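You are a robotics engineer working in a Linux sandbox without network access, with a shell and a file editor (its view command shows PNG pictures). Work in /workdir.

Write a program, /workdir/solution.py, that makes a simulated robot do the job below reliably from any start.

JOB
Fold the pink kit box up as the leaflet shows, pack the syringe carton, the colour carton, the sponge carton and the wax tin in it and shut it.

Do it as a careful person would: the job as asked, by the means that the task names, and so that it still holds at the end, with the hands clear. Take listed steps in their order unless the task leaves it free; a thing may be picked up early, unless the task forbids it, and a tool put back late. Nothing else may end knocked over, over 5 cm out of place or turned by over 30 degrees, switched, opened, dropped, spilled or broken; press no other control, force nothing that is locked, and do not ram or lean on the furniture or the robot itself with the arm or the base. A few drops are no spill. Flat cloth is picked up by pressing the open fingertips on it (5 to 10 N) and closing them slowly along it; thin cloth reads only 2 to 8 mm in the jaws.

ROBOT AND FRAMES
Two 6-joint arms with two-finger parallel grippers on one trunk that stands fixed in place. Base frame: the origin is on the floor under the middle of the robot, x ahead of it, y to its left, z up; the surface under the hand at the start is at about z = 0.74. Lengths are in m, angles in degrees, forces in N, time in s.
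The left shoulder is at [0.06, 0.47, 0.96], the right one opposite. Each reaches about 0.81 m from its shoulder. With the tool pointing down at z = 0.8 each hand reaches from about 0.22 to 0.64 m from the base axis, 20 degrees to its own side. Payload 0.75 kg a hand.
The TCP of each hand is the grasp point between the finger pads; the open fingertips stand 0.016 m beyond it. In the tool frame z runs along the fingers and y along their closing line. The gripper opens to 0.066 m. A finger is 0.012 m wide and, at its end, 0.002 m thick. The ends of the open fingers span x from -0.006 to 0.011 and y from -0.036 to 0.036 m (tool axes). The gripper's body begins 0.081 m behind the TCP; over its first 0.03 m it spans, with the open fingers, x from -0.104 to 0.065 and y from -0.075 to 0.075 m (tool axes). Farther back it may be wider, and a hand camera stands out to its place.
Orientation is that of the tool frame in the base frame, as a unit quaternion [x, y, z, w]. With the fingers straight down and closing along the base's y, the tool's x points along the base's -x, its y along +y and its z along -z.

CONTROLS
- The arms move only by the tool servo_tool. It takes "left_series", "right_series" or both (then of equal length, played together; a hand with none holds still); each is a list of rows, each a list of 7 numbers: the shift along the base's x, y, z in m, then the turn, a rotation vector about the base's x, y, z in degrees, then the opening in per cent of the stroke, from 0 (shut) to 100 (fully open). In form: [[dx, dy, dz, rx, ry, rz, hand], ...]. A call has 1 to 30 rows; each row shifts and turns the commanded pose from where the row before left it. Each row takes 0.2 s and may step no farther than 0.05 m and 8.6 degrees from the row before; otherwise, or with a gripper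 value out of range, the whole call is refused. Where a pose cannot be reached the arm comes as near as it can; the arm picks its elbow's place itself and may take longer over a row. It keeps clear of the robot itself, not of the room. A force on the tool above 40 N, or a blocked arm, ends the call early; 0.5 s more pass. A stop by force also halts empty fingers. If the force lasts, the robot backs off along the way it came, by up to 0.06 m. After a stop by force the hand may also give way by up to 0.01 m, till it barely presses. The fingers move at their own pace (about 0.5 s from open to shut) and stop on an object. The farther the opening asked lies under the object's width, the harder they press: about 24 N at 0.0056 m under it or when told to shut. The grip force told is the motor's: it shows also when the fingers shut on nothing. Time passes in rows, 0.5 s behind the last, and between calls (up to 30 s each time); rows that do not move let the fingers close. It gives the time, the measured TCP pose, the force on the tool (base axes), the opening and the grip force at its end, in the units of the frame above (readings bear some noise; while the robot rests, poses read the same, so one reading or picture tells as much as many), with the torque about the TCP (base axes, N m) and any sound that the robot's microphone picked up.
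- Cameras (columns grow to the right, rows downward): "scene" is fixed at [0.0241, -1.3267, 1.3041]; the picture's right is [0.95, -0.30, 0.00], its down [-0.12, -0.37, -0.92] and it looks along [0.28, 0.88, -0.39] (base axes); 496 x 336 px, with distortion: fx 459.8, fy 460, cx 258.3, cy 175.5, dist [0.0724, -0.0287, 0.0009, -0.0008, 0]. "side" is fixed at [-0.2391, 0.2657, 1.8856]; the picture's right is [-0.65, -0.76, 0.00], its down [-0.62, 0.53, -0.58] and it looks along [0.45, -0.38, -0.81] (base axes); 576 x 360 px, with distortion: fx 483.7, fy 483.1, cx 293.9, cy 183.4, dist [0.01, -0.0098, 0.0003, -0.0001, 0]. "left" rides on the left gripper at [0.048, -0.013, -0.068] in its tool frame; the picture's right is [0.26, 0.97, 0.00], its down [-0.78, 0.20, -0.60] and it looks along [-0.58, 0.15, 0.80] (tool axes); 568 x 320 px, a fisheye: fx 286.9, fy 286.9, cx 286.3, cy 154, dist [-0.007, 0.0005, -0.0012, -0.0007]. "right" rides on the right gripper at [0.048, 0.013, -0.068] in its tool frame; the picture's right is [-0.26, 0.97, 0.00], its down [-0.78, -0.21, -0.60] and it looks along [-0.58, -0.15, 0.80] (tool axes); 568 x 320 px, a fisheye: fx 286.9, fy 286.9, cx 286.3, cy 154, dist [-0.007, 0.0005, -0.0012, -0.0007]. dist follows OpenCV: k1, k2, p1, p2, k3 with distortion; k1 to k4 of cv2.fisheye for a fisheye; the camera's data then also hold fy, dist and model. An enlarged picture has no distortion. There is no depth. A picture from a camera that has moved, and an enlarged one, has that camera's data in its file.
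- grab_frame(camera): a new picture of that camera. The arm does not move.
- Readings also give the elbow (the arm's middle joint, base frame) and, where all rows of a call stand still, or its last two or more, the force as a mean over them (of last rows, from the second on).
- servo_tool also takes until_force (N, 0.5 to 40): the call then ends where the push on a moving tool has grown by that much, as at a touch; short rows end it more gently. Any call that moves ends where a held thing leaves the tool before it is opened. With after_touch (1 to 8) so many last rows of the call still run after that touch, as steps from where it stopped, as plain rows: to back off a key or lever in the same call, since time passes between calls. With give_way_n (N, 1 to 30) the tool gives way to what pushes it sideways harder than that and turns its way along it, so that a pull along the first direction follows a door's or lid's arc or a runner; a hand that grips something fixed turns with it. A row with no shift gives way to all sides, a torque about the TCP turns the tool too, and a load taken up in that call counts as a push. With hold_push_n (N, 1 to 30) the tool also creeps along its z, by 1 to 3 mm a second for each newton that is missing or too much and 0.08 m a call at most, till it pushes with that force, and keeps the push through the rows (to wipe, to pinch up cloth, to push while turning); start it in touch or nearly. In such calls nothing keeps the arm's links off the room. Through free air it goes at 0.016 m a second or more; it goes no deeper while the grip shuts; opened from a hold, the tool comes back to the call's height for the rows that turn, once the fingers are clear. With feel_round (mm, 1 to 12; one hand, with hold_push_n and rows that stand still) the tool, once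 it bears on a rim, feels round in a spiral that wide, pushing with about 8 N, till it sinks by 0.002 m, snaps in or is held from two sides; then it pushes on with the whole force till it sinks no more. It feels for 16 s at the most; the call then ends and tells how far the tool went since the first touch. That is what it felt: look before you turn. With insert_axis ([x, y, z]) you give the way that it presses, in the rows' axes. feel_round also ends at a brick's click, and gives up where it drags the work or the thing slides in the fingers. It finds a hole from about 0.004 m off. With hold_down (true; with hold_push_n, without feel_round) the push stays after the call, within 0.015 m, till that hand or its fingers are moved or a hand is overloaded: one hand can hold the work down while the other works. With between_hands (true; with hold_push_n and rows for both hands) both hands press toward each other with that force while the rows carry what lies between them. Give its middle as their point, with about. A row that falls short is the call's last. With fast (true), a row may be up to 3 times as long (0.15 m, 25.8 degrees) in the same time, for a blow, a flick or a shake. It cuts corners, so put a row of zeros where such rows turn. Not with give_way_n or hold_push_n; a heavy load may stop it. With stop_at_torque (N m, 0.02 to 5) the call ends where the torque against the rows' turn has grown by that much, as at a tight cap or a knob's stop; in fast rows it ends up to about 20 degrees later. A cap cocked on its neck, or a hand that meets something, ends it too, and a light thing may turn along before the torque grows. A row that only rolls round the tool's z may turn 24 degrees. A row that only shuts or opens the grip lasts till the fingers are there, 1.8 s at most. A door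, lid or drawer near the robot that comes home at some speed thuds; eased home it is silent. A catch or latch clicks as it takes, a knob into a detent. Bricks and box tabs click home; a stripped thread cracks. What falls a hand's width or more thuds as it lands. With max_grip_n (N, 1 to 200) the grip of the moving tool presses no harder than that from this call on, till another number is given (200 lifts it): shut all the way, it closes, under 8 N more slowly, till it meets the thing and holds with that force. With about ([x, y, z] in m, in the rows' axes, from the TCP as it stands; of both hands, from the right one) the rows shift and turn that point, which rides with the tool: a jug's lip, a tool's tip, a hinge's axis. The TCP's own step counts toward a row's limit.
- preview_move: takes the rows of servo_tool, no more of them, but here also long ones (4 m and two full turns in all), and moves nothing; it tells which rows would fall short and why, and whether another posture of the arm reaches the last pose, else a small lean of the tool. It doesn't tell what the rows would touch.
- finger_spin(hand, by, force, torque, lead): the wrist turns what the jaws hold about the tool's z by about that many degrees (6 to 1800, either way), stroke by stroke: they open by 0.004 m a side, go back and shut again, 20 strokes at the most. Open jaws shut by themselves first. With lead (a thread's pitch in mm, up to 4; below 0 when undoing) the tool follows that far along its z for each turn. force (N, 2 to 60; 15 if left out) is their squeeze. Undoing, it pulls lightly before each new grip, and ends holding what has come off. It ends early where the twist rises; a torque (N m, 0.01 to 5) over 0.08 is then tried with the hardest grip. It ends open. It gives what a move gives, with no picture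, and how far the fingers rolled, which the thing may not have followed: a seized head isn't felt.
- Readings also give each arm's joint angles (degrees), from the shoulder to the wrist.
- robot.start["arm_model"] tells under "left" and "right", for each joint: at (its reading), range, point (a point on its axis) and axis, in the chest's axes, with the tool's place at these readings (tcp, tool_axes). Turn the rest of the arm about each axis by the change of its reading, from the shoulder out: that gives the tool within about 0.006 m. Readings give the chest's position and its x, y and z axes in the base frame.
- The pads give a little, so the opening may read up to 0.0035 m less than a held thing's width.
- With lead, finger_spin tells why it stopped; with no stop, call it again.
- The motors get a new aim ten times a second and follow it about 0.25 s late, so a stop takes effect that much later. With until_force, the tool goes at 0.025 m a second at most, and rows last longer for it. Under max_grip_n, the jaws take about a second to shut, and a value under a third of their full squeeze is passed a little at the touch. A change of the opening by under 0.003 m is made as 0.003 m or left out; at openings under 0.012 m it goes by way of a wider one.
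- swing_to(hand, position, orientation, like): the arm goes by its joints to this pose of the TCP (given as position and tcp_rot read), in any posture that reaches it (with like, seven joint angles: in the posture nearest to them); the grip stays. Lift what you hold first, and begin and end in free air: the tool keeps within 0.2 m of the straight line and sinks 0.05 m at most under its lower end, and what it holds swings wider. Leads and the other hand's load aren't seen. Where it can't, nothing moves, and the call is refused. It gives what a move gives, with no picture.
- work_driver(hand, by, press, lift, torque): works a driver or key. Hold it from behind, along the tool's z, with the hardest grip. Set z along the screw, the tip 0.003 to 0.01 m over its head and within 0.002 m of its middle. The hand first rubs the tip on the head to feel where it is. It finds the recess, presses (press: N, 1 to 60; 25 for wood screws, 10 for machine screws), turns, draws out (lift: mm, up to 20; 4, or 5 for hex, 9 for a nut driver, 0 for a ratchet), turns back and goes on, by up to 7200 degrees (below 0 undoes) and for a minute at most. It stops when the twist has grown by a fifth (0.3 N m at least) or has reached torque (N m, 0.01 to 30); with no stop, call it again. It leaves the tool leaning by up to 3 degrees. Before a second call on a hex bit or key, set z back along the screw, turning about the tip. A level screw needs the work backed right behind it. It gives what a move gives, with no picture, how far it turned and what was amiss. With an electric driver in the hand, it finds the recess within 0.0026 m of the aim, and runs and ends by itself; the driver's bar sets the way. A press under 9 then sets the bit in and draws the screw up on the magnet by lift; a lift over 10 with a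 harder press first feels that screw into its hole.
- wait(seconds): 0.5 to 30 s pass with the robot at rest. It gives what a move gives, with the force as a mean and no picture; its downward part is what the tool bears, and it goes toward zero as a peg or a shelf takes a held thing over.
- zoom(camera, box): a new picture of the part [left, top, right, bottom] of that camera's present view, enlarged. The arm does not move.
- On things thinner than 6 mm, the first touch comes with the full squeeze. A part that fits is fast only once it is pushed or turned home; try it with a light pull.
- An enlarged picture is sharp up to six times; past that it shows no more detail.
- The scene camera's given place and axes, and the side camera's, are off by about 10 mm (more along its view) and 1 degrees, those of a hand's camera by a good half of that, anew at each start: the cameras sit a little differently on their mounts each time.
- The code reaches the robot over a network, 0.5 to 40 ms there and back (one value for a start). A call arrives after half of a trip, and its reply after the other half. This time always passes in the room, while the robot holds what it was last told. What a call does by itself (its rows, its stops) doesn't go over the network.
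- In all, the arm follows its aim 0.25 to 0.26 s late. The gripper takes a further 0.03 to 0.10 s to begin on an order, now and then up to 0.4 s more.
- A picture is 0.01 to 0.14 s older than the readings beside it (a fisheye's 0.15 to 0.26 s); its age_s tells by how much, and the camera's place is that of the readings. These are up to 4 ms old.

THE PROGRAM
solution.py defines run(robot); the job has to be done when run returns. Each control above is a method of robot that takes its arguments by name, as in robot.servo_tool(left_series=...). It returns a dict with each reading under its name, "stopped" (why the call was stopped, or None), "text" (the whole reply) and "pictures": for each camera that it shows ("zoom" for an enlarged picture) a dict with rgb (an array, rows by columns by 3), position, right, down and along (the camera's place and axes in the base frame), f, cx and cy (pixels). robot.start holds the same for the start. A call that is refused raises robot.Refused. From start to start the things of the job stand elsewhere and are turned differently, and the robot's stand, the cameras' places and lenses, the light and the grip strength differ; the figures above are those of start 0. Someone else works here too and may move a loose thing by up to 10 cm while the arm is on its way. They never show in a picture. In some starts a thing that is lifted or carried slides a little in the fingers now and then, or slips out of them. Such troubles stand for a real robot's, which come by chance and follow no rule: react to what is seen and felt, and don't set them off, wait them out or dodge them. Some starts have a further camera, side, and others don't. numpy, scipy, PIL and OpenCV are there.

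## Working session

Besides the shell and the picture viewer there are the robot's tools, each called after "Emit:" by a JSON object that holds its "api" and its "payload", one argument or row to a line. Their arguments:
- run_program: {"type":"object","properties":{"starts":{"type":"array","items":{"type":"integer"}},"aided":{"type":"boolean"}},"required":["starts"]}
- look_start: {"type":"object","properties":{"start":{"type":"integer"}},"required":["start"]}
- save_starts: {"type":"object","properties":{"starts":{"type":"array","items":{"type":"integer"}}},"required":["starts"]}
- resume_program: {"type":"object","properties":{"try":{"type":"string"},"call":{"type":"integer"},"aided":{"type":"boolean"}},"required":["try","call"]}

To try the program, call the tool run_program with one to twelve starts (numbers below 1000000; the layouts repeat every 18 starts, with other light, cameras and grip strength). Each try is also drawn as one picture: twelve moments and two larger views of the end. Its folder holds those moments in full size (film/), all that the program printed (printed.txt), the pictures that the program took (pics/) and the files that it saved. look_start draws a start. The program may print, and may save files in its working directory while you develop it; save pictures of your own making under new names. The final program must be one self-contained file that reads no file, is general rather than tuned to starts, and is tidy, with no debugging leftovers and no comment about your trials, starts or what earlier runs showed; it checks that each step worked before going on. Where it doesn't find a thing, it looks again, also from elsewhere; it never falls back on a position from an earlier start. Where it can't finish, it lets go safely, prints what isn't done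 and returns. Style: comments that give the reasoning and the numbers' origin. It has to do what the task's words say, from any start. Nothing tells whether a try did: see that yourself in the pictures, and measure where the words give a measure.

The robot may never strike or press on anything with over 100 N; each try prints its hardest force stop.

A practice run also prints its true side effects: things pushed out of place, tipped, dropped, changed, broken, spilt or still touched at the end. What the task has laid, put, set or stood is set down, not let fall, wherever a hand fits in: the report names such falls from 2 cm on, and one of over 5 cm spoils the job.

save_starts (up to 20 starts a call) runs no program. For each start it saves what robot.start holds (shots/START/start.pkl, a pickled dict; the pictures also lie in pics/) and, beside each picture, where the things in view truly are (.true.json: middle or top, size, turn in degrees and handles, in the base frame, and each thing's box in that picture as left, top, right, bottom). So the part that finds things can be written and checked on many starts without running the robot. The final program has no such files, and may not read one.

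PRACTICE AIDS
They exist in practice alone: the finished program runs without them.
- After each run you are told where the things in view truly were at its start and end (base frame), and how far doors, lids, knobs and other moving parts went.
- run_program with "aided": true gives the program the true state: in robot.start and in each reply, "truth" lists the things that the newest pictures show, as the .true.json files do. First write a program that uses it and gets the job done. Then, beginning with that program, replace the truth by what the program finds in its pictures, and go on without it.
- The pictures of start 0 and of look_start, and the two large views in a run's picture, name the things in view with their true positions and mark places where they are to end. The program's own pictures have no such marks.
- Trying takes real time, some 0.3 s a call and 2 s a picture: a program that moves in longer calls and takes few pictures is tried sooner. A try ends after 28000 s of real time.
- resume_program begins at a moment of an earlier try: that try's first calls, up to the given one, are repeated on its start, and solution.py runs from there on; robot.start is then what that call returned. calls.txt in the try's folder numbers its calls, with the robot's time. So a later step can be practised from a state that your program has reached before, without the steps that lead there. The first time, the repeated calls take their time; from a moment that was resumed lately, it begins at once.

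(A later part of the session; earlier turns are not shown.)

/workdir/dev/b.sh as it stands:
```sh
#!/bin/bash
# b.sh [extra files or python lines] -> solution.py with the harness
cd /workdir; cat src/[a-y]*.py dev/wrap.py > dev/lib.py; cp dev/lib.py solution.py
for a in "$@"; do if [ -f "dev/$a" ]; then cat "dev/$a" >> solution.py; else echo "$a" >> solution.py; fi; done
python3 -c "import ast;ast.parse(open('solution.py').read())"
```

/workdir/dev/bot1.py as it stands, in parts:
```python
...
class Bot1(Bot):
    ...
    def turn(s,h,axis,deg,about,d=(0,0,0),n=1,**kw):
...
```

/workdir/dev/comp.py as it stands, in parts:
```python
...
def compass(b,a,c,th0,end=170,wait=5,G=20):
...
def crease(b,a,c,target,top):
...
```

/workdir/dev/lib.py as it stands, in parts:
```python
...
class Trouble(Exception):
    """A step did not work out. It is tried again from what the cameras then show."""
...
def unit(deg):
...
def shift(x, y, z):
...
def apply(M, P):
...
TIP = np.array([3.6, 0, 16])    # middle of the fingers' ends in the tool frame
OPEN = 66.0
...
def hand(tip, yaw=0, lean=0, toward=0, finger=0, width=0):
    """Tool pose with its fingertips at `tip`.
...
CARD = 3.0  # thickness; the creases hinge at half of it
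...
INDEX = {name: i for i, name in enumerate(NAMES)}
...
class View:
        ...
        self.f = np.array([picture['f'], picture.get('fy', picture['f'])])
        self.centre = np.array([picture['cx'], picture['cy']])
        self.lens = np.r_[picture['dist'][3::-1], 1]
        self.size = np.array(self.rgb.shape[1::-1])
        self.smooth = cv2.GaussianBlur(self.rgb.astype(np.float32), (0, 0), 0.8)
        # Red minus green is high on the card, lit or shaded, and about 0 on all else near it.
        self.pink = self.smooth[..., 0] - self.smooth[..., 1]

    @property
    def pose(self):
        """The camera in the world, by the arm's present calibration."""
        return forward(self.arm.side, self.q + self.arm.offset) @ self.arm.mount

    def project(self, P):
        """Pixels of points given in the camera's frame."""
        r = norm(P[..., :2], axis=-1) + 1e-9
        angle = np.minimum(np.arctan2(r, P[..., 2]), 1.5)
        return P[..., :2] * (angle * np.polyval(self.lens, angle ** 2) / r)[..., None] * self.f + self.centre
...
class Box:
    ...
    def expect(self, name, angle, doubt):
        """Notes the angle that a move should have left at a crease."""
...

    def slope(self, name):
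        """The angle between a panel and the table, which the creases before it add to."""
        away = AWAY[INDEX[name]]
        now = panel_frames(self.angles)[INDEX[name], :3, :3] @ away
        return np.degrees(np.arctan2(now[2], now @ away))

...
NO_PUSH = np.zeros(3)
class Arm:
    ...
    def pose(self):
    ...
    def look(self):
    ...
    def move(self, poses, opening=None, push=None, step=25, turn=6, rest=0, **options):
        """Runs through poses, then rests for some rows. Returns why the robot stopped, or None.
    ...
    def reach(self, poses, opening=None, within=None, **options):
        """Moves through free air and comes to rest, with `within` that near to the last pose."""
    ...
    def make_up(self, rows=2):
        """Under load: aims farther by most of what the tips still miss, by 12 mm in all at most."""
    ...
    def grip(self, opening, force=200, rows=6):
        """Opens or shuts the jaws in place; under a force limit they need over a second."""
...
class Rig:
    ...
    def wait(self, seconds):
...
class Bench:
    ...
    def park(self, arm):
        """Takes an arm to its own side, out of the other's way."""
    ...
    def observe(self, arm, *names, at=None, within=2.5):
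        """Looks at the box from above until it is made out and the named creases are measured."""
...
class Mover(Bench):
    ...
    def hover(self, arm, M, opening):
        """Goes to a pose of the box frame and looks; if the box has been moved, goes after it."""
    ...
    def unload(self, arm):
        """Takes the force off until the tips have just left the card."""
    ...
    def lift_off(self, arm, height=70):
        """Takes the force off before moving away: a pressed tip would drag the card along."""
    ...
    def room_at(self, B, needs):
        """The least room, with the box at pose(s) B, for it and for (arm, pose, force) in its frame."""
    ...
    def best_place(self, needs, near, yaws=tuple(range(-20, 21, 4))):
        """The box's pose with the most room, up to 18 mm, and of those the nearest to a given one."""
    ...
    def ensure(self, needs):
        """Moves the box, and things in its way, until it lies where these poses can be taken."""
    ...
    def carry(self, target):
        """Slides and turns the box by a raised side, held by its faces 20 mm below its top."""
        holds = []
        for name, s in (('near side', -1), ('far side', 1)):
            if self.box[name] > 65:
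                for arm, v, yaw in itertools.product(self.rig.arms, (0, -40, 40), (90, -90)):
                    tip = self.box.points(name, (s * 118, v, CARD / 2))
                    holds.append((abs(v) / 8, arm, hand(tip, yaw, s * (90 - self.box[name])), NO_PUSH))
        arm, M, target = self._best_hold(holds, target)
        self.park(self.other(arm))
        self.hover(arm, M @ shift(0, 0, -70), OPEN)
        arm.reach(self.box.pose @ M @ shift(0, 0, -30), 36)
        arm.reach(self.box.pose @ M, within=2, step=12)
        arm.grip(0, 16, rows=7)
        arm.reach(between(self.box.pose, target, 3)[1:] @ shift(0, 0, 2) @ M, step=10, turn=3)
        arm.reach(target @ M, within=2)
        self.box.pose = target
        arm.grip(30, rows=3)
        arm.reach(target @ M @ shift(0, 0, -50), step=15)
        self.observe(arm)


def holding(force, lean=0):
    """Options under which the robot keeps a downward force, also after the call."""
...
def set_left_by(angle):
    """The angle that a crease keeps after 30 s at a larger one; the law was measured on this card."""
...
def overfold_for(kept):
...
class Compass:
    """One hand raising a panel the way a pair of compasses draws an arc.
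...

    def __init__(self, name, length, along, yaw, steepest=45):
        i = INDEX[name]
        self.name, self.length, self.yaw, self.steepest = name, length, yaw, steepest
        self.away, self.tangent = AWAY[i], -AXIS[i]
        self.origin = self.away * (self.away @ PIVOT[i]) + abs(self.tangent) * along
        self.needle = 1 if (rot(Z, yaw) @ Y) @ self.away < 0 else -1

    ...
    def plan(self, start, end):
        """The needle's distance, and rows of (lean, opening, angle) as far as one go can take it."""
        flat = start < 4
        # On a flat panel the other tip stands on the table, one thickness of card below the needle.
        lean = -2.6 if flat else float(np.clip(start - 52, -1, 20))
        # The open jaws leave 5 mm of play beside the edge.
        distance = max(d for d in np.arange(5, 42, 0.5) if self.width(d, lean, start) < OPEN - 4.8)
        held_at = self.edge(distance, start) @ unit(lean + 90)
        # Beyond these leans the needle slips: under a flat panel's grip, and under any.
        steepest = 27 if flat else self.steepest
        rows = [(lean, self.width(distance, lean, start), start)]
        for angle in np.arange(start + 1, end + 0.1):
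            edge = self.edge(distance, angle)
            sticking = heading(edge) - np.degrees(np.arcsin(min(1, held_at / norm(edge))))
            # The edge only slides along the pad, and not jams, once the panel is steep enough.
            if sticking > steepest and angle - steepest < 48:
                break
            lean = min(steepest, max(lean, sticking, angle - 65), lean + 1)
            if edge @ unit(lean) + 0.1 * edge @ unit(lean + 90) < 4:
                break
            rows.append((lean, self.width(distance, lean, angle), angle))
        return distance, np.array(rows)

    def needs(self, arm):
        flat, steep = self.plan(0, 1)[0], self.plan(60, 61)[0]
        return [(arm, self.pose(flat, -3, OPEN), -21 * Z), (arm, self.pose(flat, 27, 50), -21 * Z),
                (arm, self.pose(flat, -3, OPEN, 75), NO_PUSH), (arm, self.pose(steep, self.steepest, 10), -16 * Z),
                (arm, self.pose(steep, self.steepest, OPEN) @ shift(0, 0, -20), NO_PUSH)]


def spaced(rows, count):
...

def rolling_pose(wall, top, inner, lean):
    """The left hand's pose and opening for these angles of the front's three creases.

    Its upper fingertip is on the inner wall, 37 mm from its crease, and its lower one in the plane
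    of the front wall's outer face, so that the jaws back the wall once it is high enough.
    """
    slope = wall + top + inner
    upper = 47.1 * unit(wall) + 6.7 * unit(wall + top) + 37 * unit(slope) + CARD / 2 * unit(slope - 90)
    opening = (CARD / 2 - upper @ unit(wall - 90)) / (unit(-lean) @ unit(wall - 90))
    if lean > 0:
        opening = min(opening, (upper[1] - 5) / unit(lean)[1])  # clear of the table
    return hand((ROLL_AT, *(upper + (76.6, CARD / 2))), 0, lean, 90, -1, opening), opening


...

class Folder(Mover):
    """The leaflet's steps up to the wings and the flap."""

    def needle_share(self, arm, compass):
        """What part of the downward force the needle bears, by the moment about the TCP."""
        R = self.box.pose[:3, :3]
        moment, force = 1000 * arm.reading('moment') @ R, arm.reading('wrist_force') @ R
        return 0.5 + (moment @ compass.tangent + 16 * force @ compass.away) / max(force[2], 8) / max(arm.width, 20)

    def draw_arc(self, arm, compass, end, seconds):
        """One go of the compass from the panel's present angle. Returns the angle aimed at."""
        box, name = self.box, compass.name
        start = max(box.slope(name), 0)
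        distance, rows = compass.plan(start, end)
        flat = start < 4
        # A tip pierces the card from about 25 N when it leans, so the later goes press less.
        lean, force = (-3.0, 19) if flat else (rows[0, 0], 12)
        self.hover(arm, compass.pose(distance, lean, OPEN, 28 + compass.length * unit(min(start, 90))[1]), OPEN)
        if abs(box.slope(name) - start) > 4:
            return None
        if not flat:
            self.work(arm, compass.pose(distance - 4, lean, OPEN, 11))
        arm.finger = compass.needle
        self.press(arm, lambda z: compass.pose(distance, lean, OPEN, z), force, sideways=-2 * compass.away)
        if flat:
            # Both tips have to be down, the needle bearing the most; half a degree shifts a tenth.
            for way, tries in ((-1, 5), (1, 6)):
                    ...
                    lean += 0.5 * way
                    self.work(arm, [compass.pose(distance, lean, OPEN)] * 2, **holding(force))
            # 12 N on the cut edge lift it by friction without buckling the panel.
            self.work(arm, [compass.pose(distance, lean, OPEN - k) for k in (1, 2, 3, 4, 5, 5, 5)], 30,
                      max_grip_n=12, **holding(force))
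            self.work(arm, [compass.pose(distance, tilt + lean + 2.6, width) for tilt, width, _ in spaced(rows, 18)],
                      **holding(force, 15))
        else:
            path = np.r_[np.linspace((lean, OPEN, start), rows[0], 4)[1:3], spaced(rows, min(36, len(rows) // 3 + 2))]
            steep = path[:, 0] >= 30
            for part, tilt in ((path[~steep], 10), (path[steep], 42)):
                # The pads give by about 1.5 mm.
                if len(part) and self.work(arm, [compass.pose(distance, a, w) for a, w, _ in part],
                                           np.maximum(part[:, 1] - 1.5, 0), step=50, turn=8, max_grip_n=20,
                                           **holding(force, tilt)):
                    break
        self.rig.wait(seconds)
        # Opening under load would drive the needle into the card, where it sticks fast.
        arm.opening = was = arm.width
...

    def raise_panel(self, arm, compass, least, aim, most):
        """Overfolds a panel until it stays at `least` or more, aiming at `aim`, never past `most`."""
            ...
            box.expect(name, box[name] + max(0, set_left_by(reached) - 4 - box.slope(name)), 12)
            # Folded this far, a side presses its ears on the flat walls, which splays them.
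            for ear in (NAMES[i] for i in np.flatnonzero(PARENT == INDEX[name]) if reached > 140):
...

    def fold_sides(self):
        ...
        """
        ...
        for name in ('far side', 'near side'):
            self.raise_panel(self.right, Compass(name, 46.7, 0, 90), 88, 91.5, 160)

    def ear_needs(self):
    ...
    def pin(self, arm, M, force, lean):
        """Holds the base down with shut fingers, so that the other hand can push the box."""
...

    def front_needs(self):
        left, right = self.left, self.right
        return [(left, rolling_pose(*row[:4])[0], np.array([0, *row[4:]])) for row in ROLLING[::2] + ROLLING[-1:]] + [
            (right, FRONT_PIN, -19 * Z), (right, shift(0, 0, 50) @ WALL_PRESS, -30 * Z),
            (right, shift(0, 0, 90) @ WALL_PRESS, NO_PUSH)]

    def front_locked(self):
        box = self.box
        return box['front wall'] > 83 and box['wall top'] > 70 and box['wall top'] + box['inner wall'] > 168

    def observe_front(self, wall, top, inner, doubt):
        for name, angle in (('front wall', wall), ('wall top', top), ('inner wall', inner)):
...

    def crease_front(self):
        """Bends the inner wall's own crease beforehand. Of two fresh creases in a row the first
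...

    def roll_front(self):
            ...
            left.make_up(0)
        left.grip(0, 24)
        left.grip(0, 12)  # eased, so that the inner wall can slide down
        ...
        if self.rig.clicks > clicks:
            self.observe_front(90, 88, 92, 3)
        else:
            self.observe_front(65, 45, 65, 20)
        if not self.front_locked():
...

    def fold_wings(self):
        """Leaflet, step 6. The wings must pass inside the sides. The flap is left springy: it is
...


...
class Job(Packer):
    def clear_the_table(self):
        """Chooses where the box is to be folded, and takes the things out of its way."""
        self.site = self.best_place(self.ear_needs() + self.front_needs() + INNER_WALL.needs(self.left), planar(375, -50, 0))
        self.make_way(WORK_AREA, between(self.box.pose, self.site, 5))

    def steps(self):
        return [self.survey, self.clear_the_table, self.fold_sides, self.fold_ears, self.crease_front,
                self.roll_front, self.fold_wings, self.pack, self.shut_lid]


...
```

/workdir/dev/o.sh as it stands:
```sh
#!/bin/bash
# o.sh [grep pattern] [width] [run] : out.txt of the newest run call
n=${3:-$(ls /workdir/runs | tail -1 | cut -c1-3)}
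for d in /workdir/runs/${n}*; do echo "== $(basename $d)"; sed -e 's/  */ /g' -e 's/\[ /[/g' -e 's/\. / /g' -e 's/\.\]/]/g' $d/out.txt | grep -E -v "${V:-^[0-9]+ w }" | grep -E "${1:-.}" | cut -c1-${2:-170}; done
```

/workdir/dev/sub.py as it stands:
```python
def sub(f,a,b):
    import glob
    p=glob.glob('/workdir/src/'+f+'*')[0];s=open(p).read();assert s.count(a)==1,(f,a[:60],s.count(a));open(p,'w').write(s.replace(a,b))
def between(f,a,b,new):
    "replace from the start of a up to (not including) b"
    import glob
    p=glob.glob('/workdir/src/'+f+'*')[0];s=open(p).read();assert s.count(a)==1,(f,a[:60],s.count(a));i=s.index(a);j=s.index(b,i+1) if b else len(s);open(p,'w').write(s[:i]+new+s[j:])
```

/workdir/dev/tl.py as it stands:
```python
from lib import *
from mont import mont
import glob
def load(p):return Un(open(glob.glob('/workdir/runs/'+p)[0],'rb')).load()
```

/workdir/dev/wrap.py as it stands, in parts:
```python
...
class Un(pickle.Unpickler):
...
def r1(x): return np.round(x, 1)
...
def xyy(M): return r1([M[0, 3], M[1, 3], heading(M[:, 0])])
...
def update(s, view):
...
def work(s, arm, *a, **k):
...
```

```bash
cd /workdir/dev; V=xxx ./o.sh . 150 | head -90
```

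```text
== 063_start4
384 STEP 4 crease_front t=985 cpu=1
384 best_place [350 20 4] room 19
394 pick col l True at [324 270 86] err [0.2 -5 -0.1] lean 0 w 41.1 G 7.2
405 bring True [284 300 0]
416 pick syr l True at [437 275 2] err [-2.1 -5.4 1.2] lean 0 w 29.2 G 7.2
427 bring True [440 276 -30]
431 see l ok 139/0.87 [398 -21 1] err [-3.3 -4.3 0 ]
441 see l ok 310/0.94 [350 21 4] err [-2.5 -3.9 0.3]
441 carry [350, 21, 4]
443 see l ok 77/0.79 [351 22 4] err [-1.6 -3.4 0.1]
446 w l tip [-2 115 2] miss [2 -2 1] F [-2 5 24] w 65.9 G 0 press
447 w l tip [-2 115 2] miss [2 -2 0] F [0 2 19] w 65.9 G 0 press
449 w l tip [-2 115 2] miss [2 -2 1] F [0 3 18] w 65.9 G 0 fw=0 wt=0 iw=0
451 w l tip [-2 115 2] miss [1 -1 1] F [0 3 18] w 58.8 G 11 fw=0 wt=0 iw=0
453 w l tip [-2 115 3] miss [2 -1 0] F [-4 7 24] w 56.2 G 11 fw=0 wt=15 iw=22
457 draw_arc iw 0 to 40
459 see l ok 140/0.86 [350 19 4] err [-2.9 -3 -0.3] wt=4(0) iw=9(8)?9
461 see l ok 154/0.89 [351 18 4] err [-2.2 -3.7 -0.1] wt=4(0) iw=9(8)?8
464 see l ok 429/0.94 [352 18 4] err [-1.7 -3.8 -0.2] wt=4(0) iw=6(8)?7
466 see l ok 257/0.83 [351 19 4] err [-2.1 -3.1 -0.3] wt=4(0) iw=5(8)?5
468 see l ok 74/0.79 [351 19 4] err [-1.9 -3.1 -0.1] wt=4(0) iw=5(8)?4
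470 w l tip [-1 150 9] miss [1 0 1] F [0 -1 1] w 65.5 G 0 fw=0 wt=0 iw=8
475 w l tip [-2 115 2] miss [2 -1 1] F [-2 4 18] w 65.1 G 0 press
476 w l tip [-3 115 2] miss [2 -2 1] F [0 -1 10] w 65.5 G 0 press
478 w l tip [-3 116 3] miss [3 -2 0] F [-4 6 17] w 54.8 G 0 fw=0 wt=0 iw=8
480 w l tip [-3 116 3] miss [3 -1 1] F [-4 7 15] w 50.7 G 0 fw=0 wt=0 iw=8
484 draw_arc iw 5 to 58
486 see l ok 169/0.87 [351 18 4] err [-3.7 -3.3 -0.3] wt=4(0) iw=17(8)?10
488 see l ok 152/0.88 [352 18 4] err [-2.7 -4 -0.1] wt=4(0) iw=15(8)?9
491 see l ok 455/0.90 [352 17 4] err [-2 -4.7 -0.1] wt=4(0) iw=10(8)?7
493 see l ok 273/0.85 [352 18 4] err [-2.8 -4.1 -0.3] wt=4(0) iw=8(8)?5
495 see l ok 73/0.78 [351 18 4] err [-2.9 -3.5 -0.2] wt=4(0) iw=7(8)?4
497 w l tip [-2 150 9] miss [2 -1 1] F [1 -1 1] w 65.9 G 0 fw=0 wt=0 iw=8
502 w l tip [-1 112 2] miss [1 1 1] F [-1 3 13] w 65.5 G 0 press
503 w l tip [-1 112 2] miss [1 1 1] F [-1 4 14] w 65.5 G 0 press
505 w l tip [-2 114 3] miss [2 -2 0] F [-5 8 18] w 55.9 G 5 fw=0 wt=13 iw=35
507 w l tip [-1 114 3] miss [1 -2 -1] F [-4 7 17] w 54.0 G 5 fw=0 wt=13 iw=43
511 draw_arc iw 7 to 61
513 see l ok 145/0.85 [351 12 3] err [-2.9 -3.6 -0.6] wt=4(-0) iw=22(22)?9
515 see l ok 155/0.89 [352 12 4] err [-2.7 -3.4 -0.4] wt=4(-0) iw=21(22)?8
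518 see l ok 436/0.92 [353 10 4] err [-1.4 -5.6 -0.4] wt=4(-0) iw=18(22)?6
520 see l ok 271/0.83 [353 11 4] err [-1.6 -4.6 -0.4] wt=4(-0) iw=17(22)?5
522 see l ok 74/0.79 [352 12 4] err [-2.2 -3.6 -0.4] wt=4(-0) iw=17(22)?4
524 w l tip [-2 149 9] miss [2 -2 1] F [1 1 1] w 65.9 G 0 fw=0 wt=0 iw=22
529 w l tip [-2 111 2] miss [1 -1 1] F [-2 2 17] w 65.5 G 0 press
530 w l tip [-2 111 2] miss [2 -1 1] F [2 0 11] w 65.9 G 0 press
532 w l tip [-2 113 3] miss [2 -3 0] F [-5 9 17] w 52.5 G 5 fw=0 wt=8 iw=52
534 w l tip [-1 112 3] miss [1 -3 0] F [-4 9 17] w 50.0 G 5 fw=0 wt=7 iw=60
538 draw_arc iw 17 to 74
540 see l ok 149/0.84 [353 2 3] err [-2.6 -3.8 0 ] wt=4(0) iw=30(32)?7
542 see l ok 154/0.89 [353 2 3] err [-1.9 -3.7 0.2] wt=4(0) iw=30(32)?6 fs=89(86)?6 ffe=88(88)?15
545 see l ok 433/0.91 [354 0 3] err [-1 -5.5 0.2] wt=4(0) iw=28(32)?5 fs=86(86) ffe=86(88)
547 see l ok 77/0.79 [353 2 3] err [-2.4 -3.8 0.1] wt=4(0) iw=28(32)?4
549 w l tip [-1 145 9] miss [1 -2 1] F [-2 0 1] w 65.9 G 0 fw=0 wt=0 iw=32
554 w l tip [0 108 2] miss [0 -3 1] F [-2 5 16] w 65.5 G 0 press
555 w l tip [0 108 2] miss [0 -3 1] F [0 2 11] w 65.9 G 0 press
557 w l tip [0 110 3] miss [0 -4 0] F [-3 8 18] w 46.6 G 6 fw=0 wt=4 iw=69
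559 w l tip [2 107 5] miss [-2 -3 -3] F [-2 10 18] w 34.8 G 12 fw=0 wt=1 iw=65
563 draw_arc iw 28 to 107
565 see l ok 132/0.85 [356 -28 3] err [-2.7 -3.2 -0.3] wt=4(1) iw=39(35)?7
567 see l ok 128/0.86 [357 -28 3] err [-2.2 -3.4 -0.1] wt=4(1) iw=38(35)?6
567 best_place [350 20 4] room 19
570 see l ok 320/0.84 [356 -29 3] err [-3.2 -3.7 -0.2] wt=4(1) iw=38(35)?6
580 see l ok 288/0.93 [350 21 4] err [-2.9 -3.9 0.4] wt=4(1) iw=37(35)?6
580 carry [350, 21, 4]
582 see l ok 83/0.79 [350 22 4] err [-3.2 -2.9 0.2] wt=4(1) iw=36(35)?5
584 w l tip [-2 138 11] miss [2 -1 0] F [0 -1 0] w 65.9 G 0 fw=0 wt=1 iw=35
587 w l tip [0 101 2] miss [0 0 1] F [-1 3 16] w 65.5 G 0 press
588 w l tip [0 101 2] miss [0 0 1] F [0 1 12] w 65.5 G 0 press
590 w l tip [-1 102 3] miss [1 -1 0] F [-2 5 17] w 41.4 G 0 fw=0 wt=12 iw=80
592 w l tip [-1 102 3] miss [1 -1 0] F [-2 6 14] w 34.4 G 0 fw=0 wt=11 iw=96
596 draw_arc iw 36 to 106
598 see l ok 130/0.85 [353 -8 4] err [-2.3 -3.3 -0 ] wt=4(1) iw=54(57)?6
598 STEP 5 roll_front t=1416 cpu=13
598 best_place [380 -40 4] room 18
600 see l ok 359/0.92 [352 -9 4] err [-2.9 -4.2 -0.1] wt=4(1) iw=54(57)?6
611 see l ok 297/0.85 [382 -40 4] err [-2.6 -4.7 -0.7] wt=4(1) iw=53(57)?4
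611 carry [382, -40, 4]
614 see r ok 66/0.77 [381 -36 4] err [-3 -0.7 -0.6] wt=4(1) iw=53(-)?4
618 w r tip [47 -14 5] miss [1 -1 -1] F [-4 -2 22] w 0.0 G 23 press
619 w r tip [47 -15 5] miss [1 0 -1] F [2 4 16] w 0.0 G 24 press
621 see l ok 134/0.83 [382 -38 4] err [-2.1 -3.3 -0.9] wt=4(1) iw=53(57)?4
625 w l tip [54 130 47] miss [0 5 -4] F [0 2 -2] w 45.5 G 0 fw=8 wt=5 iw=80 ns=85 fs=86
627 w l tip [52 115 54] miss [2 0 3] F [1 3 -3] w 42.2 G 0 fw=12 wt=8 iw=92 ns=85 fs=86
629 w l tip [55 97 64] miss [-1 -3 3] F [0 4 0] w 39.2 G 0 fw=10 wt=7 iw=92 ns=85 fs=86
631 w l tip [56 79 59] miss [-2 -7 8] F [-1 6 2] w 39.2 G 1 fw=12 wt=10 iw=125 ns=85 fs=86
633 w l tip [53 56 60] miss [1 -1 4] F [-2 4 2] w 42.5 G 0 fw=11 wt=9 iw=136 ns=85 fs=86
635 w l tip [51 47 51] miss [3 -4 6] F [-2 4 2] w 42.5 G 1 fw=9 wt=9 iw=140 ns=85 fs=86
637 w l tip [51 46 41] miss [2 -3 8] F [-2 3 2] w 39.6 G 0 fw=6 wt=8 iw=142 ns=85 fs=86
```

```bash
cd /workdir/dev; cat > /tmp/e.py <<'EOF'
from sub import *
between('c_','    def slope(self, name)','    @property\n    def corners','')
sub('h_','''length, along, yaw, steepest=45):
        i = INDEX[name]
        self.name, self.length, self.yaw, self.steepest = name, length, yaw, steepest''','''length, along, yaw):
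        i = INDEX[name]
        self.name, self.length, self.yaw = name, length, yaw''')
sub('h_','steepest = 27 if flat else self.steepest','steepest = 27 if flat else 45')
sub('h_','self.pose(steep, self.steepest, 10)','self.pose(steep, 45, 10)')
sub('h_','self.pose(steep, self.steepest, OPEN)','self.pose(steep, 45, OPEN)')
sub('h_','start = max(box.slope(name), 0)','start = max(box[name], 0)')
sub('h_','if abs(box.slope(name) - start) > 4:','if abs(box[name] - start) > 4:')
between('h_','''            path = np.r_[np.linspace((lean, OPEN''','        self.rig.wait(seconds)','''            path = np.r_[np.linspace((lean, OPEN, start), rows[0], 4)[[1, 2, 3, 3]],
                         spaced(rows, min(36, len(rows) // 3 + 2))]
            # The pads give by about 1.5 mm. A shallow panel is lifted by friction, which takes more.
            squeeze, limit = (4.5, 13) if start < 22 else (1.5, 20)
            steep = path[:, 0] >= 30
            for part, tilt in ((path[~steep], 10), (path[steep], 42)):
                if len(part) and self.work(arm, [compass.pose(distance, a, w) for a, w, _ in part],
                                           np.maximum(part[:, 1] - squeeze, 0), step=50, turn=8, max_grip_n=limit,
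                                           **holding(force, tilt)):
                    break
''')
between('h_','    def raise_panel','            # Folded this far','''    def raise_panel(self, compass, least, aim, most):
        """Overfolds a panel until it stays at `least` or more, aiming at `aim`, never past `most`."""
        box, name, arm = self.box, compass.name, self.right
        end = overfold_for(aim)
        for _ in range(10):
            if box[name] >= least:
                return
            self.ensure(compass.needs(arm))
            self.park(self.left)
            start = box[name]
            reached = self.draw_arc(arm, compass, min(end, most), 10 if start < 27 else 30)
            if reached is None:
                continue
            box.expect(name, max(start, set_left_by(reached) - 4), 12)
''')
import glob
p=glob.glob('/workdir/src/h_*')[0];s=open(p).read().replace('box.slope(name)','box[name]').replace('raise_panel(self.right, ','raise_panel(');open(p,'w').write(s)
between('h_','def rolling_pose','class Folder','''def scoop_pose(v, z, lean, opening=OPEN):
    """The left hand before the middle of the front wall, with its lower fingertip at (v, z)."""
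    return hand((0, v, z), 0, lean, 90, 1, opening)


def fork_pose(wall, slope, opening=CARD):
    """The left hand along the inner wall, 12 mm from its crease, for these angles to the table."""
    tip = FRONT_CREASE + 53.8 * unit(wall + 1) + 12 * unit(slope) + CARD / 2 * unit(slope - 90)
    return scoop_pose(*tip, 90 - slope, opening)


def rolling_pose(wall, top, inner, lean, gap):
    """The left hand's pose and opening for these angles of the front's three creases.

    Its upper fingertip is on the inner wall, 37 mm from its crease. Its lower one is behind the
    front wall's outer face by `gap`.
    """
    slope = wall + top + inner
    upper = 47.1 * unit(wall) + 6.7 * unit(wall + top) + 37 * unit(slope) + CARD / 2 * unit(slope - 90)
    opening = (gap + CARD / 2 - upper @ unit(wall - 90)) / (unit(-lean) @ unit(wall - 90))
    return hand((ROLL_AT, *(FRONT_CREASE + upper)), 0, lean, 90, -1, opening), opening


def front_pin(u):
    """Where the right hand holds the base: in line with a push at u, or the box would turn."""
    return hand((u * 0.9, -15, 0), -90, 25, -90)


FRONT_CREASE = np.array([76.6, CARD / 2])
ROLL_AT, PRESS_AT = 54, -57  # u of the two hands on the front wall: over its tabs, clear of each other
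# The arguments of rolling_pose as the inner wall is rolled over, and the force (v, z) that creases
# of about 0.28 N m ask for. The wall stays some degrees short of upright while the inner wall
# passes over the ears: pushed in by the wall, they would jam it.
ROLLING = ((62, 4, 62, 50, 16, -2, -1), (76, 8, 70, 44, 8, -2, -3), (86, 12, 78, 30, 2, -1, -5),
           (85, 16, 90, 20, 0, 0, -6), (85, 20, 102, 12, 0, 0, -6), (86, 24, 113, 6, 0, 0, -5),
           (88, 28, 124, 2, 0, 0, -4), (90, 42, 125, 0, 0, 0, -2), (90, 55, 125, 0, 0, 0, 0))
INNER_WALL = Compass('inner wall', 44, 0, 0)
EAR_PIN = {'back': hand((0, 55, 0), 0, 30, 90), 'front': hand((0, -45, 0), 0, 30, -90)}
WALL_PRESS = hand((PRESS_AT, 70, 0), 90, 20, 180)


''')
between('h_','    def front_needs','    def front_locked','''    def front_needs(self):
        left, right = self.left, self.right
        return INNER_WALL.needs(left)[:3] + [
            (left, scoop_pose(183, 4, 45), NO_PUSH), (left, scoop_pose(77, 42, 58), -8 * Y),
            (left, fork_pose(0, 112), -8 * Z), (left, fork_pose(55, 108), -5 * Y),
            (left, rolling_pose(*ROLLING[4][:5])[0], -9 * Z), (left, rolling_pose(*ROLLING[-1][:5])[0], NO_PUSH),
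            (right, front_pin(0), -19 * Z), (right, front_pin(ROLL_AT), -19 * Z),
            (right, shift(0, 0, 50) @ WALL_PRESS, -30 * Z), (right, shift(0, 0, 90) @ WALL_PRESS, NO_PUSH)]

''')
between('h_','    def crease_front','        left.grip(0, 24)','''    def crease_inner_wall(self):
        """Bends the inner wall's own crease beforehand, and leaves the front wall half raised.

        Of two fresh creases in a row the first takes all the bend, and the tabs would then strike
        the base short of their slots. Pressed on the table, the first one is spared.
        """
        box, left = self.box, self.left
        if box['front wall'] < 8:
            # The edge of a flat panel has to be lifted before a finger goes under it.
            self.park(self.right)
            box.expect('inner wall', 0, 0.5)
            self.draw_arc(left, INNER_WALL, 90, 20)
            box.expect('inner wall', 9, 3)
        self.pin(self.right, front_pin(0), 17, 25)
        self.hover(left, scoop_pose(185, 55, 45), OPEN)
        left.finger = 1
        left.reach(box.pose @ scoop_pose(184, 3.5, 45), within=1)
        self.work(left, [scoop_pose(170, 3.5, 45), scoop_pose(160, 7, 45), fork_pose(35, 45, OPEN)], push=(0, -2, 2),
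                  step=6)
        widths = np.linspace(OPEN, CARD, 9)[1:]
        self.work(left, [fork_pose(35, 45, width) for width in widths], widths)
        left.finger = 0
        left.grip(0)
        if left.width > 1:
            self.work(left, [fork_pose(20, 55), fork_pose(0, 65)], push=-8 * Z, step=6, turn=4)
            self.work(left, [fork_pose(0, slope) for slope in (80, 95, 112)], turn=4)
            self.rig.wait(20)
            self.work(left, [fork_pose(10, 105), fork_pose(30, 105), fork_pose(55, 108)], push=(0, -3, 2), step=6)
            self.rig.wait(10)
            self.work(left, [fork_pose(42, 98), fork_pose(28, 88)], push=NO_PUSH, step=6)
            expected = (28, 2, 56)
        else:
            expected = (10, 0, 9)
        left.grip(30, rows=3)
        left.reach(left.pose @ shift(0, 0, -55), step=12)
        self.observe_front(*expected, 12, 2)

    def stand_front_wall(self):
        """Gets the lower finger under the half raised wall, and pushes it 41 mm from its crease."""
        box, left = self.box, self.left
        if not self.right.load.any():
            self.pin(self.right, front_pin(0), 17, 25)
        self.hover(left, scoop_pose(185, 65, 45), OPEN)
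        left.finger = 1
        left.reach(box.pose @ scoop_pose(125, 5, 45), step=12)
        way = [scoop_pose(*(FRONT_CREASE + 41 * unit(a) + CARD / 2 * unit(a - 90)), lean)
               for a, lean in ((33, 48), (50, 52), (65, 56), (80, 58), (92, 58))]
        if not self.work(left, way, push=-5 * Y, step=6):
            left.make_up()
            self.rig.wait(25)
        left.trim = np.zeros(3)
        self.work(left, [scoop_pose(100, 36, 55), scoop_pose(118, 32, 52), scoop_pose(180, 82, 50)], push=NO_PUSH,
                  step=10)
        left.finger = 0
        self.observe_front(48, box['wall top'], box['inner wall'], 10, 2)

    def raise_front(self):
        """Leaflet, step 4."""
        box = self.box
        for _ in range(6):
            creased = box['wall top'] + box['inner wall'] > 35
            if creased and box['front wall'] > 40:
                break
            if not self.right.load.any():
                self.ensure(self.front_needs())
            if creased:
                self.stand_front_wall()
            else:
                self.crease_inner_wall()
        else:
            raise Trouble('the front wall stays at %.0f degrees' % box['front wall'])
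        if self.right.load.any():
            self.lift_off(self.right)

    def roll_front(self):
        """Leaflet, step 5: the left hand rolls the inner wall over the ears and pinches it to the
        front wall; the right hand presses on their top until the tabs click into their slots.
        """
        box, left, right = self.box, self.left, self.right
        if self.front_locked():
            return
        self.ensure(self.front_needs())
        self.park(left)
        self.pin(right, front_pin(ROLL_AT), 17, 25)
        wall, top, inner = box['front wall'], box['wall top'], box['inner wall']
        rows = [(a, *((b, c) if b + c > top + inner else (top, inner)), *rest)
                for a, b, c, *rest in ROLLING if a > min(wall, 80)]
        M, opening = rolling_pose(wall, top, inner - 18, rows[0][3], 16)
        self.hover(left, shift(0, 0, 50) @ M, OPEN)
        left.finger = -1
        left.reach(box.pose @ M, opening, within=2)
        for row in rows:
            M, opening = rolling_pose(*row[:5])
            if self.work(left, M, [opening - 1.5], (0, *row[5:]), step=6, turn=4):
                raise Trouble('the inner wall jammed')
            left.make_up(0)
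''')
between('h_','    def observe_front','    def crease_inner_wall','''    def observe_front(self, wall, top, inner, doubt, top_doubt):
        """The wall's top is too narrow to be measured well, so its angle is mostly taken as given."""
        self.box.expect('front wall', wall, doubt)
        self.box.expect('wall top', top, top_doubt)
        self.box.expect('inner wall', inner, doubt)
        self.observe(self.left, 'front wall', within=4)

''')
sub('h_','self.observe_front(90, 88, 92, 3)','self.observe_front(90, 88, 92, 3, 3)')
sub('h_','self.observe_front(65, 45, 65, 20)','self.observe_front(55, 30, 80, 20, 8)')
sub('j_','self.crease_front','self.raise_front')
sub('j_',' + INNER_WALL.needs(self.left)','')
EOF
PYTHONPATH=. python3 /tmp/e.py; ./b.sh 'LAST=5' "RESUME='/workdir/runs/060_start4/s4.pkl'" "F3=('front wall','wall top','inner wall');TRACE={'roll_front':F3+('near side','far side'),'crease_inner_wall':F3,'stand_front_wall':F3}"; cat > t_x.py <<'EOF'
from tl import *
job=Un(open('/workdir/runs/060_start4/s4.pkl','rb')).load()[0]
for nm,needs in (('front',job.front_needs()),('all',job.ear_needs()+job.front_needs())):
    B=job.best_place(needs,job.box.pose); print(nm,[round(float(job.room_at(job.box.pose,[n]))) for n in needs][:13],xyy(B),job.room_at(B,needs))
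print(job.right.load)
EOF
python3 t_x.py
```

```text
front [60, 17, 60, 60, 60, 29, 21, 42, 18, 60, 45, 31, 27] [390. -20.   0.] 22.646717137419344
all [60, 60, 30, 45, 60, 28, 47, 60, 60, 60, 27, 54, 60] [390. -20.   0.] 21.23553949814086
[0. 0. 0.]
```

Emit:
{"api": "resume_program", "payload": {
  "try": "060_start4",
  "call": 384,
  "aided": true
}}

```text
start 4: the program ran to its end; ended at 1232 s after 124 calls; force stops 0; side effects: none; picture: runs/064_start4/film.png
truly, at the start (base frame, m): pink kit box middle [0.4, -0.085, 0.741], turned 175.0 degrees; syringe carton middle [0.437, 0.173, 0.749], turned -162.0 degrees; pink kit box inside top [0.4, -0.087, 0.743], turned 175.0 degrees; colour carton middle [0.324, 0.275, 0.749], turned -94.0 degrees; sponge carton middle [0.541, 0.097, 0.749], turned -90.0 degrees; wax tin middle [0.625, 0.196, 0.749], turned 97.0 degrees; pink kit box right side middle [0.285, -0.075, 0.741], turned to 0.0 degrees (shut 90.0, open 0.0); pink kit box right back ear middle [0.277, -0.174, 0.741], turned to 0.0 degrees (shut 90.0, open 0.0); pink kit box back wall middle [0.391, -0.185, 0.741], turned to -0.0 degrees (shut 90.0, open 0.0); pink kit box front wall middle [0.409, 0.014, 0.741], turned to -0.0 degrees (shut 90.0, open 0.0); pink kit box right front ear middle [0.295, 0.027, 0.741], turned to -0.0 degrees (shut 90.0, open 0.0); pink kit box wall top middle [0.412, 0.041, 0.741], turned to -0.0 degrees (shut 90.0, open 0.0); pink kit box left side middle [0.515, -0.096, 0.741], turned to 0.0 degrees (shut 90.0, open 0.0); pink kit box inner wall middle [0.414, 0.068, 0.741], turned to 0.0 degrees (shut 90.0, open 0.0); pink kit box right lid wing middle [0.278, -0.274, 0.741], turned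 to 0.0 degrees (shut 90.0, open 0.0); pink kit box lid middle [0.383, -0.28, 0.741], turned to 0.0 degrees (shut 90.0, open 0.0)
truly, at the end (base frame, m): pink kit box middle [0.405, -0.001, 0.742], turned -179.0 degrees; syringe carton middle [0.439, 0.28, 0.749], turned 1.0 degrees; pink kit box inside top [0.405, -0.003, 0.743], turned -179.0 degrees; colour carton middle [0.324, 0.275, 0.749], turned -94.0 degrees; sponge carton middle [0.561, 0.255, 0.749], turned -120.0 degrees; wax tin middle [0.578, 0.14, 0.749], turned 51.0 degrees; pink kit box inner wall middle [0.404, 0.082, 0.792], turned to 76.7 degrees (shut 90.0, open 0.0); pink kit box right front ear middle [0.341, 0.073, 0.766], turned to 86.0 degrees (shut 90.0, open 0.0); pink kit box wall top middle [0.404, 0.104, 0.782], turned to 34.3 degrees (shut 90.0, open 0.0); pink kit box right side middle [0.313, -0.002, 0.765], turned to 88.1 degrees (shut 90.0, open 0.0); pink kit box front wall middle [0.404, 0.09, 0.76], turned to 52.3 degrees (shut 90.0, open 0.0); pink kit box left front ear middle [0.467, 0.074, 0.765], turned to 88.2 degrees (shut 90.0, open 0.0); pink kit box right back ear middle [0.34, -0.074, 0.766], turned to 91.9 degrees (shut 90.0, open 0.0); pink kit box left side middle [0.497, 0.0, 0.765], turned to 89.9 degrees (shut 90.0, open 0.0); pink kit box left back ear middle [0.471, -0.073, 0.765], turned to 91.5 degrees (shut 90.0, open 0.0); pink kit box back wall middle [0.406, -0.101, 0.742], turned to 0.0 degrees (shut 90.0, open 0.0)
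truly, parts that move: pink kit box right side turns from 90 (shut) to 0 (open) degrees: 0 at the start, 0 to 89.9 on the way, 88.1 at the end; pink kit box right back ear turns from 90 (shut) to 0 (open) degrees: 0 at the start, 0 to 92.3 on the way, 91.9 at the end; pink kit box back wall turns from 90 (shut) to 0 (open) degrees: -0 at the start, -0.9 to 1.6 on the way, 0 at the end; pink kit box front wall turns from 90 (shut) to 0 (open) degrees: -0 at the start, -0.1 to 90.6 on the way, 52.3 at the end; pink kit box right front ear turns from 90 (shut) to 0 (open) degrees: -0 at the start, -0 to 90.1 on the way, 86 at the end; pink kit box wall top turns from 90 (shut) to 0 (open) degrees: -0 at the start, -0 to 63.4 on the way, 34.3 at the end; pink kit box left side turns from 90 (shut) to 0 (open) degrees: 0 at the start, 0 to 89.9 on the way, 89.9 at the end; pink kit box inner wall turns from 90 (shut) to 0 (open) degrees: 0 at the start, 0 to 134 on the way, 76.7 at the end
```

```bash
cd /workdir/dev; V=xxx ./o.sh . 150 | head -70
```

```text
== 064_start4
384 STEP 4 raise_front t=985 cpu=0
387 see l ok 73/0.78 [398 -20 1] err [-2.6 -3.4 -0.2]
390 w l tip [0 114 2] miss [0 0 1] F [0 0 19] w 65.9 G 0 press
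391 w l tip [0 114 2] miss [0 0 1] F [1 -1 19] w 65.5 G 0 press
392 w l tip [0 114 2] miss [0 -1 1] F [0 2 16] w 65.9 G 0 draw_arc
393 w l tip [-1 115 2] miss [1 -1 1] F [2 1 17] w 59.9 G 11 draw_arc
394 w l tip [0 114 3] miss [1 -1 0] F [-4 7 24] w 57.3 G 11 draw_arc
398 draw_arc iw 0 to 40
404 w r tip [0 -16 5] miss [0 1 -1] F [-2 -3 24] w 0.0 G 24 press
405 w r tip [0 -16 5] miss [0 1 -1] F [2 5 15] w 0.0 G 24 press
407 see l ok 181/0.85 [398 -21 1] err [-3.1 -2.6 -0.2]
413 w l tip [3 133 38] miss [-3 -4 2] F [-1 5 -2] w 65.9 G 0 fw=26 wt=12 iw=17
414 ! servo_tool stopped in row 8 (left hand): the held thing left the tool; the commanded pose is now the measured one
416 w l tip [2 131 40] miss [-2 -2 0] F [0 2 0] w 3.0 G 2 fw=33 wt=5 iw=9
419 w l tip [2 136 15] miss [-2 0 -2] F [-1 3 16] w 2.2 G 30 fw=0 wt=10 iw=52
421 w l tip [2 123 15] miss [-2 3 -2] F [0 -1 16] w 1.9 G 30 fw=0 wt=5 iw=106
424 w l tip [2 108 53] miss [-2 -5 5] F [-2 6 -1] w 1.9 G 30 fw=44 wt=6 iw=59
427 w l tip [2 124 37] miss [-2 0 3] F [2 -3 -1] w 1.9 G 31 fw=22 wt=5 iw=61
431 see l ok 177/0.78 [398 -24 1] err [-2.7 -4.8 -0.1] fw=24(22) wt=2(5) iw=59(61)?6
433 see l ok 200/0.86 [399 -23 1] err [-2.1 -3.7 -0.4] wt=2(5) iw=60(61)?4
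436 w l tip [0 77 42] miss [-1 0 0] F [-1 5 0] w 65.9 G 0 fw=90 wt=5 iw=61
440 w l tip [2 178 86] miss [-2 2 -4] F [2 -1 -2] w 65.9 G 0 fw=52 wt=5 iw=61
442 see l ok 211/0.85 [398 -24 1] err [-3.2 -3.6 -0.4] fw=55(52) wt=2(5) iw=61(61)?5
444 STEP 5 roll_front t=1153 cpu=2
447 see r ok 128/0.86 [396 -23 1] err [-2.6 -1.1 -0.4] fw=55(52) wt=2(5) iw=61(61)?5
452 w r tip [50 -15 5] miss [-1 0 -1] F [-1 -1 21] w 0.0 G 23 press
453 w r tip [50 -15 5] miss [-1 0 -1] F [4 3 17] w 0.0 G 24 press
455 see l ok 87/0.79 [397 -24 1] err [-2.5 -1.4 -0.3] fw=55(52) wt=2(5) iw=61(61)?4
458 w l tip [52 79 77] miss [2 1 1] F [-2 1 1] w 54.0 G 0 fw=55 wt=5 iw=70 ns=86 fs=86
460 w l tip [53 59 66] miss [1 -3 4] F [-2 3 2] w 51.1 G 0 fw=64 wt=7 iw=86 ns=86 fs=86
462 w l tip [52 47 52] miss [1 -4 6] F [-2 1 3] w 44.4 G 0 fw=74 wt=10 iw=100 ns=86 fs=86
464 w l tip [52 46 46] miss [1 -2 3] F [-2 1 3] w 39.2 G 3 fw=76 wt=10 iw=105 ns=86 fs=86
466 w l tip [52 46 39] miss [2 0 0] F [-2 2 6] w 35.2 G 0 fw=82 wt=11 iw=113 ns=88 fs=88
468 w l tip [53 48 31] miss [0 2 -1] F [-3 2 4] w 29.6 G 0 fw=87 wt=11 iw=124 ns=88 fs=88
470 w l tip [54 53 28] miss [0 3 -5] F [-3 2 5] w 22.6 G 0 fw=90 wt=12 iw=134 ns=89 fs=89
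472 w l tip [55 58 27] miss [-1 4 -10] F [-6 4 9] w 16.6 G 16 fw=90 wt=21 iw=134 ns=89 fs=89
474 w l tip [55 61 27] miss [-1 6 -12] F [-2 -4 8] w 13.3 G 31 fw=91 wt=31 iw=131 ns=89 fs=89
484 w r tip [-56 68 53] miss [-1 2 1] F [1 1 8] w 0.0 G 23 fw=91 wt=58 iw=121 ns=90 fs=90
486 w r tip [-56 68 53] miss [-1 2 -1] F [2 1 16] w 0.0 G 23 fw=90 wt=60 iw=120 ns=90 fs=90
488 w r tip [-65 56 25] miss [8 14 26] F [1 -2 8] w 0.0 G 24 fw=90 wt=63 iw=116 ns=89 fs=90
490 w r tip [-65 55 23] miss [8 15 27] F [4 2 14] w 0.0 G 23 fw=90 wt=63 iw=117 ns=88 fs=90
492 w r tip [-63 53 20] miss [6 17 30] F [4 3 14] w 0.0 G 24 fw=90 wt=62 iw=117 ns=88 fs=90
494 w r tip [-62 52 18] miss [0 0 0] F [6 4 17] w 0.0 G 24 fw=90 wt=62 iw=117 ns=88 fs=90
508 see l ok 199/0.82 [402 -6 0] err [-2.9 -4.7 -0.6] fw=54(52) wt=30(34)?7 iw=80(77)?9 fs=86(90)
508 EXC Traceback (most recent call last):
 File "solution.py", line 2219, in run
 job.attempt(step) if hasattr(job, 'attempt') else step()
 ~~~~^^
 File "solution.py", line 1894, in roll_front
 raise Trouble('the tabs of the inner wall did not catch')
<run_path>.Trouble: the tabs of the inner wall did not catch
```

```bash
cd /workdir/dev; cat > /tmp/e.py <<'EOF'
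from sub import *
between('h_','ROLLING = (','INNER_WALL =','''ROLLING = ((60, 6, 80, 46, 10, -2, -1), (72, 9, 96, 32, 3, -2, -3), (80, 11, 108, 18, 0, -1, -4),
           (84, 11, 118, 8, 0, 0, -5), (87, 12, 128, 3, 0, 0, -5), (89, 14, 136, 0, 0, 0, -4),
           (90, 30, 132, 0, 0, 0, -3), (90, 55, 125, 0, 0, 0, 0))
''')
sub('h_','ROLLING[4][:5]','ROLLING[3][:5]')
sub('h_','hand((PRESS_AT, 70, 0), 90, 20, 180)','hand((PRESS_AT, 72, 0), 90, 20, 180)')
between('h_','        left.grip(0, 24)','    def fold_wings','''        left.grip(0)
        left.goal, left.trim = left.pose, np.zeros(3)
        left.grip(0, 12)  # eased, so that the inner wall can slide down
        for name, angle in (('front wall', 90), ('wall top', 60), ('inner wall', 120)):
            box.expect(name, angle, 1)
        self.lift_off(right, 40)
        right.reach(box.pose @ hand((-20, -60, 100), 0, 25, -110))
        caught = any(self.press_tabs(v) for v in (0, 1.5, -1.5))
        right.reach(box.pose @ shift(-25, -120, 110) @ WALL_PRESS)
        self.park(right)
        left.move([left.goal] * 4, 30, NO_PUSH, max_grip_n=200)
        self.lift_off(left)
        self.observe_front(*((90, 88, 92, 3, 3) if caught else (54, 32, 78, 20, 8)))
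        if not self.front_locked():
            raise Trouble('the tabs of the inner wall did not catch')

    def press_tabs(self, v):
        """Presses on the ridge of the pinched front wall. Tells whether both tabs clicked."""
        box, right, clicks = self.box, self.right, self.rig.clicks
        right.reach(box.pose @ shift(0, -90, 100) @ WALL_PRESS)
        box.update(right.look())
        right.reach(box.pose @ shift(0, v, 75) @ WALL_PRESS)
        right.reach(box.pose @ shift(0, v, 59) @ WALL_PRESS, within=1)
        for z, force in ((54, 6), (53, 12), (52, 18), (51, 23), (50, 27), (49, 30), (48, 33)):
            stopped = self.work(right, [shift(0, v, z) @ WALL_PRESS] * 3, push=-force * Z)
            slid_off = apply(right.pose, TIP)[2] < 44
            if stopped or slid_off or self.rig.clicks > clicks + 1:
                break
        self.unload(right)
        right.reach(shift(0, 0, 80 - apply(right.pose, TIP)[2]) @ right.pose)
        return self.rig.clicks > clicks + 1

''')
EOF
PYTHONPATH=. python3 /tmp/e.py; ./b.sh 'LAST=6' "RESUME='/workdir/runs/064_start4/s5.pkl'" "F3=('front wall','wall top','inner wall');TRACE={'roll_front':F3+('near side','far side'),'press_tabs':F3}"; cat > t_x.py <<'EOF'
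from tl import *
for row in ROLLING:
    M,o=rolling_pose(*row[:5]); print(row[:5],r1(apply(M,TIP-Y*o/2)),r1(apply(M,TIP+Y*o/2)),r1(o))
EOF
python3 t_x.py
```

```text
(60, 6, 80, 46, 10) [54.  73.  70.3] [ 54.  108.5  33.7] 51.0
(72, 9, 96, 32, 3) [54.  55.3 56.3] [54.  91.8 33.6] 43.0
(80, 11, 108, 18, 0) [54.  49.2 44. ] [54.  83.6 32.8] 36.2
(84, 11, 118, 8, 0) [54.  49.1 36.1] [54.  81.3 31.6] 32.5
(87, 12, 128, 3, 0) [54.  51.7 29.1] [54.  79.5 27.7] 27.8
(89, 14, 136, 0, 0) [54.  55.6 24.2] [54.  78.5 24.2] 22.9
(90, 30, 132, 0, 0) [54.  60.4 19.7] [54.  78.1 19.7] 17.7
(90, 55, 125, 0, 0) [54.  69.6 15.4] [54.  78.1 15.4] 8.5
```

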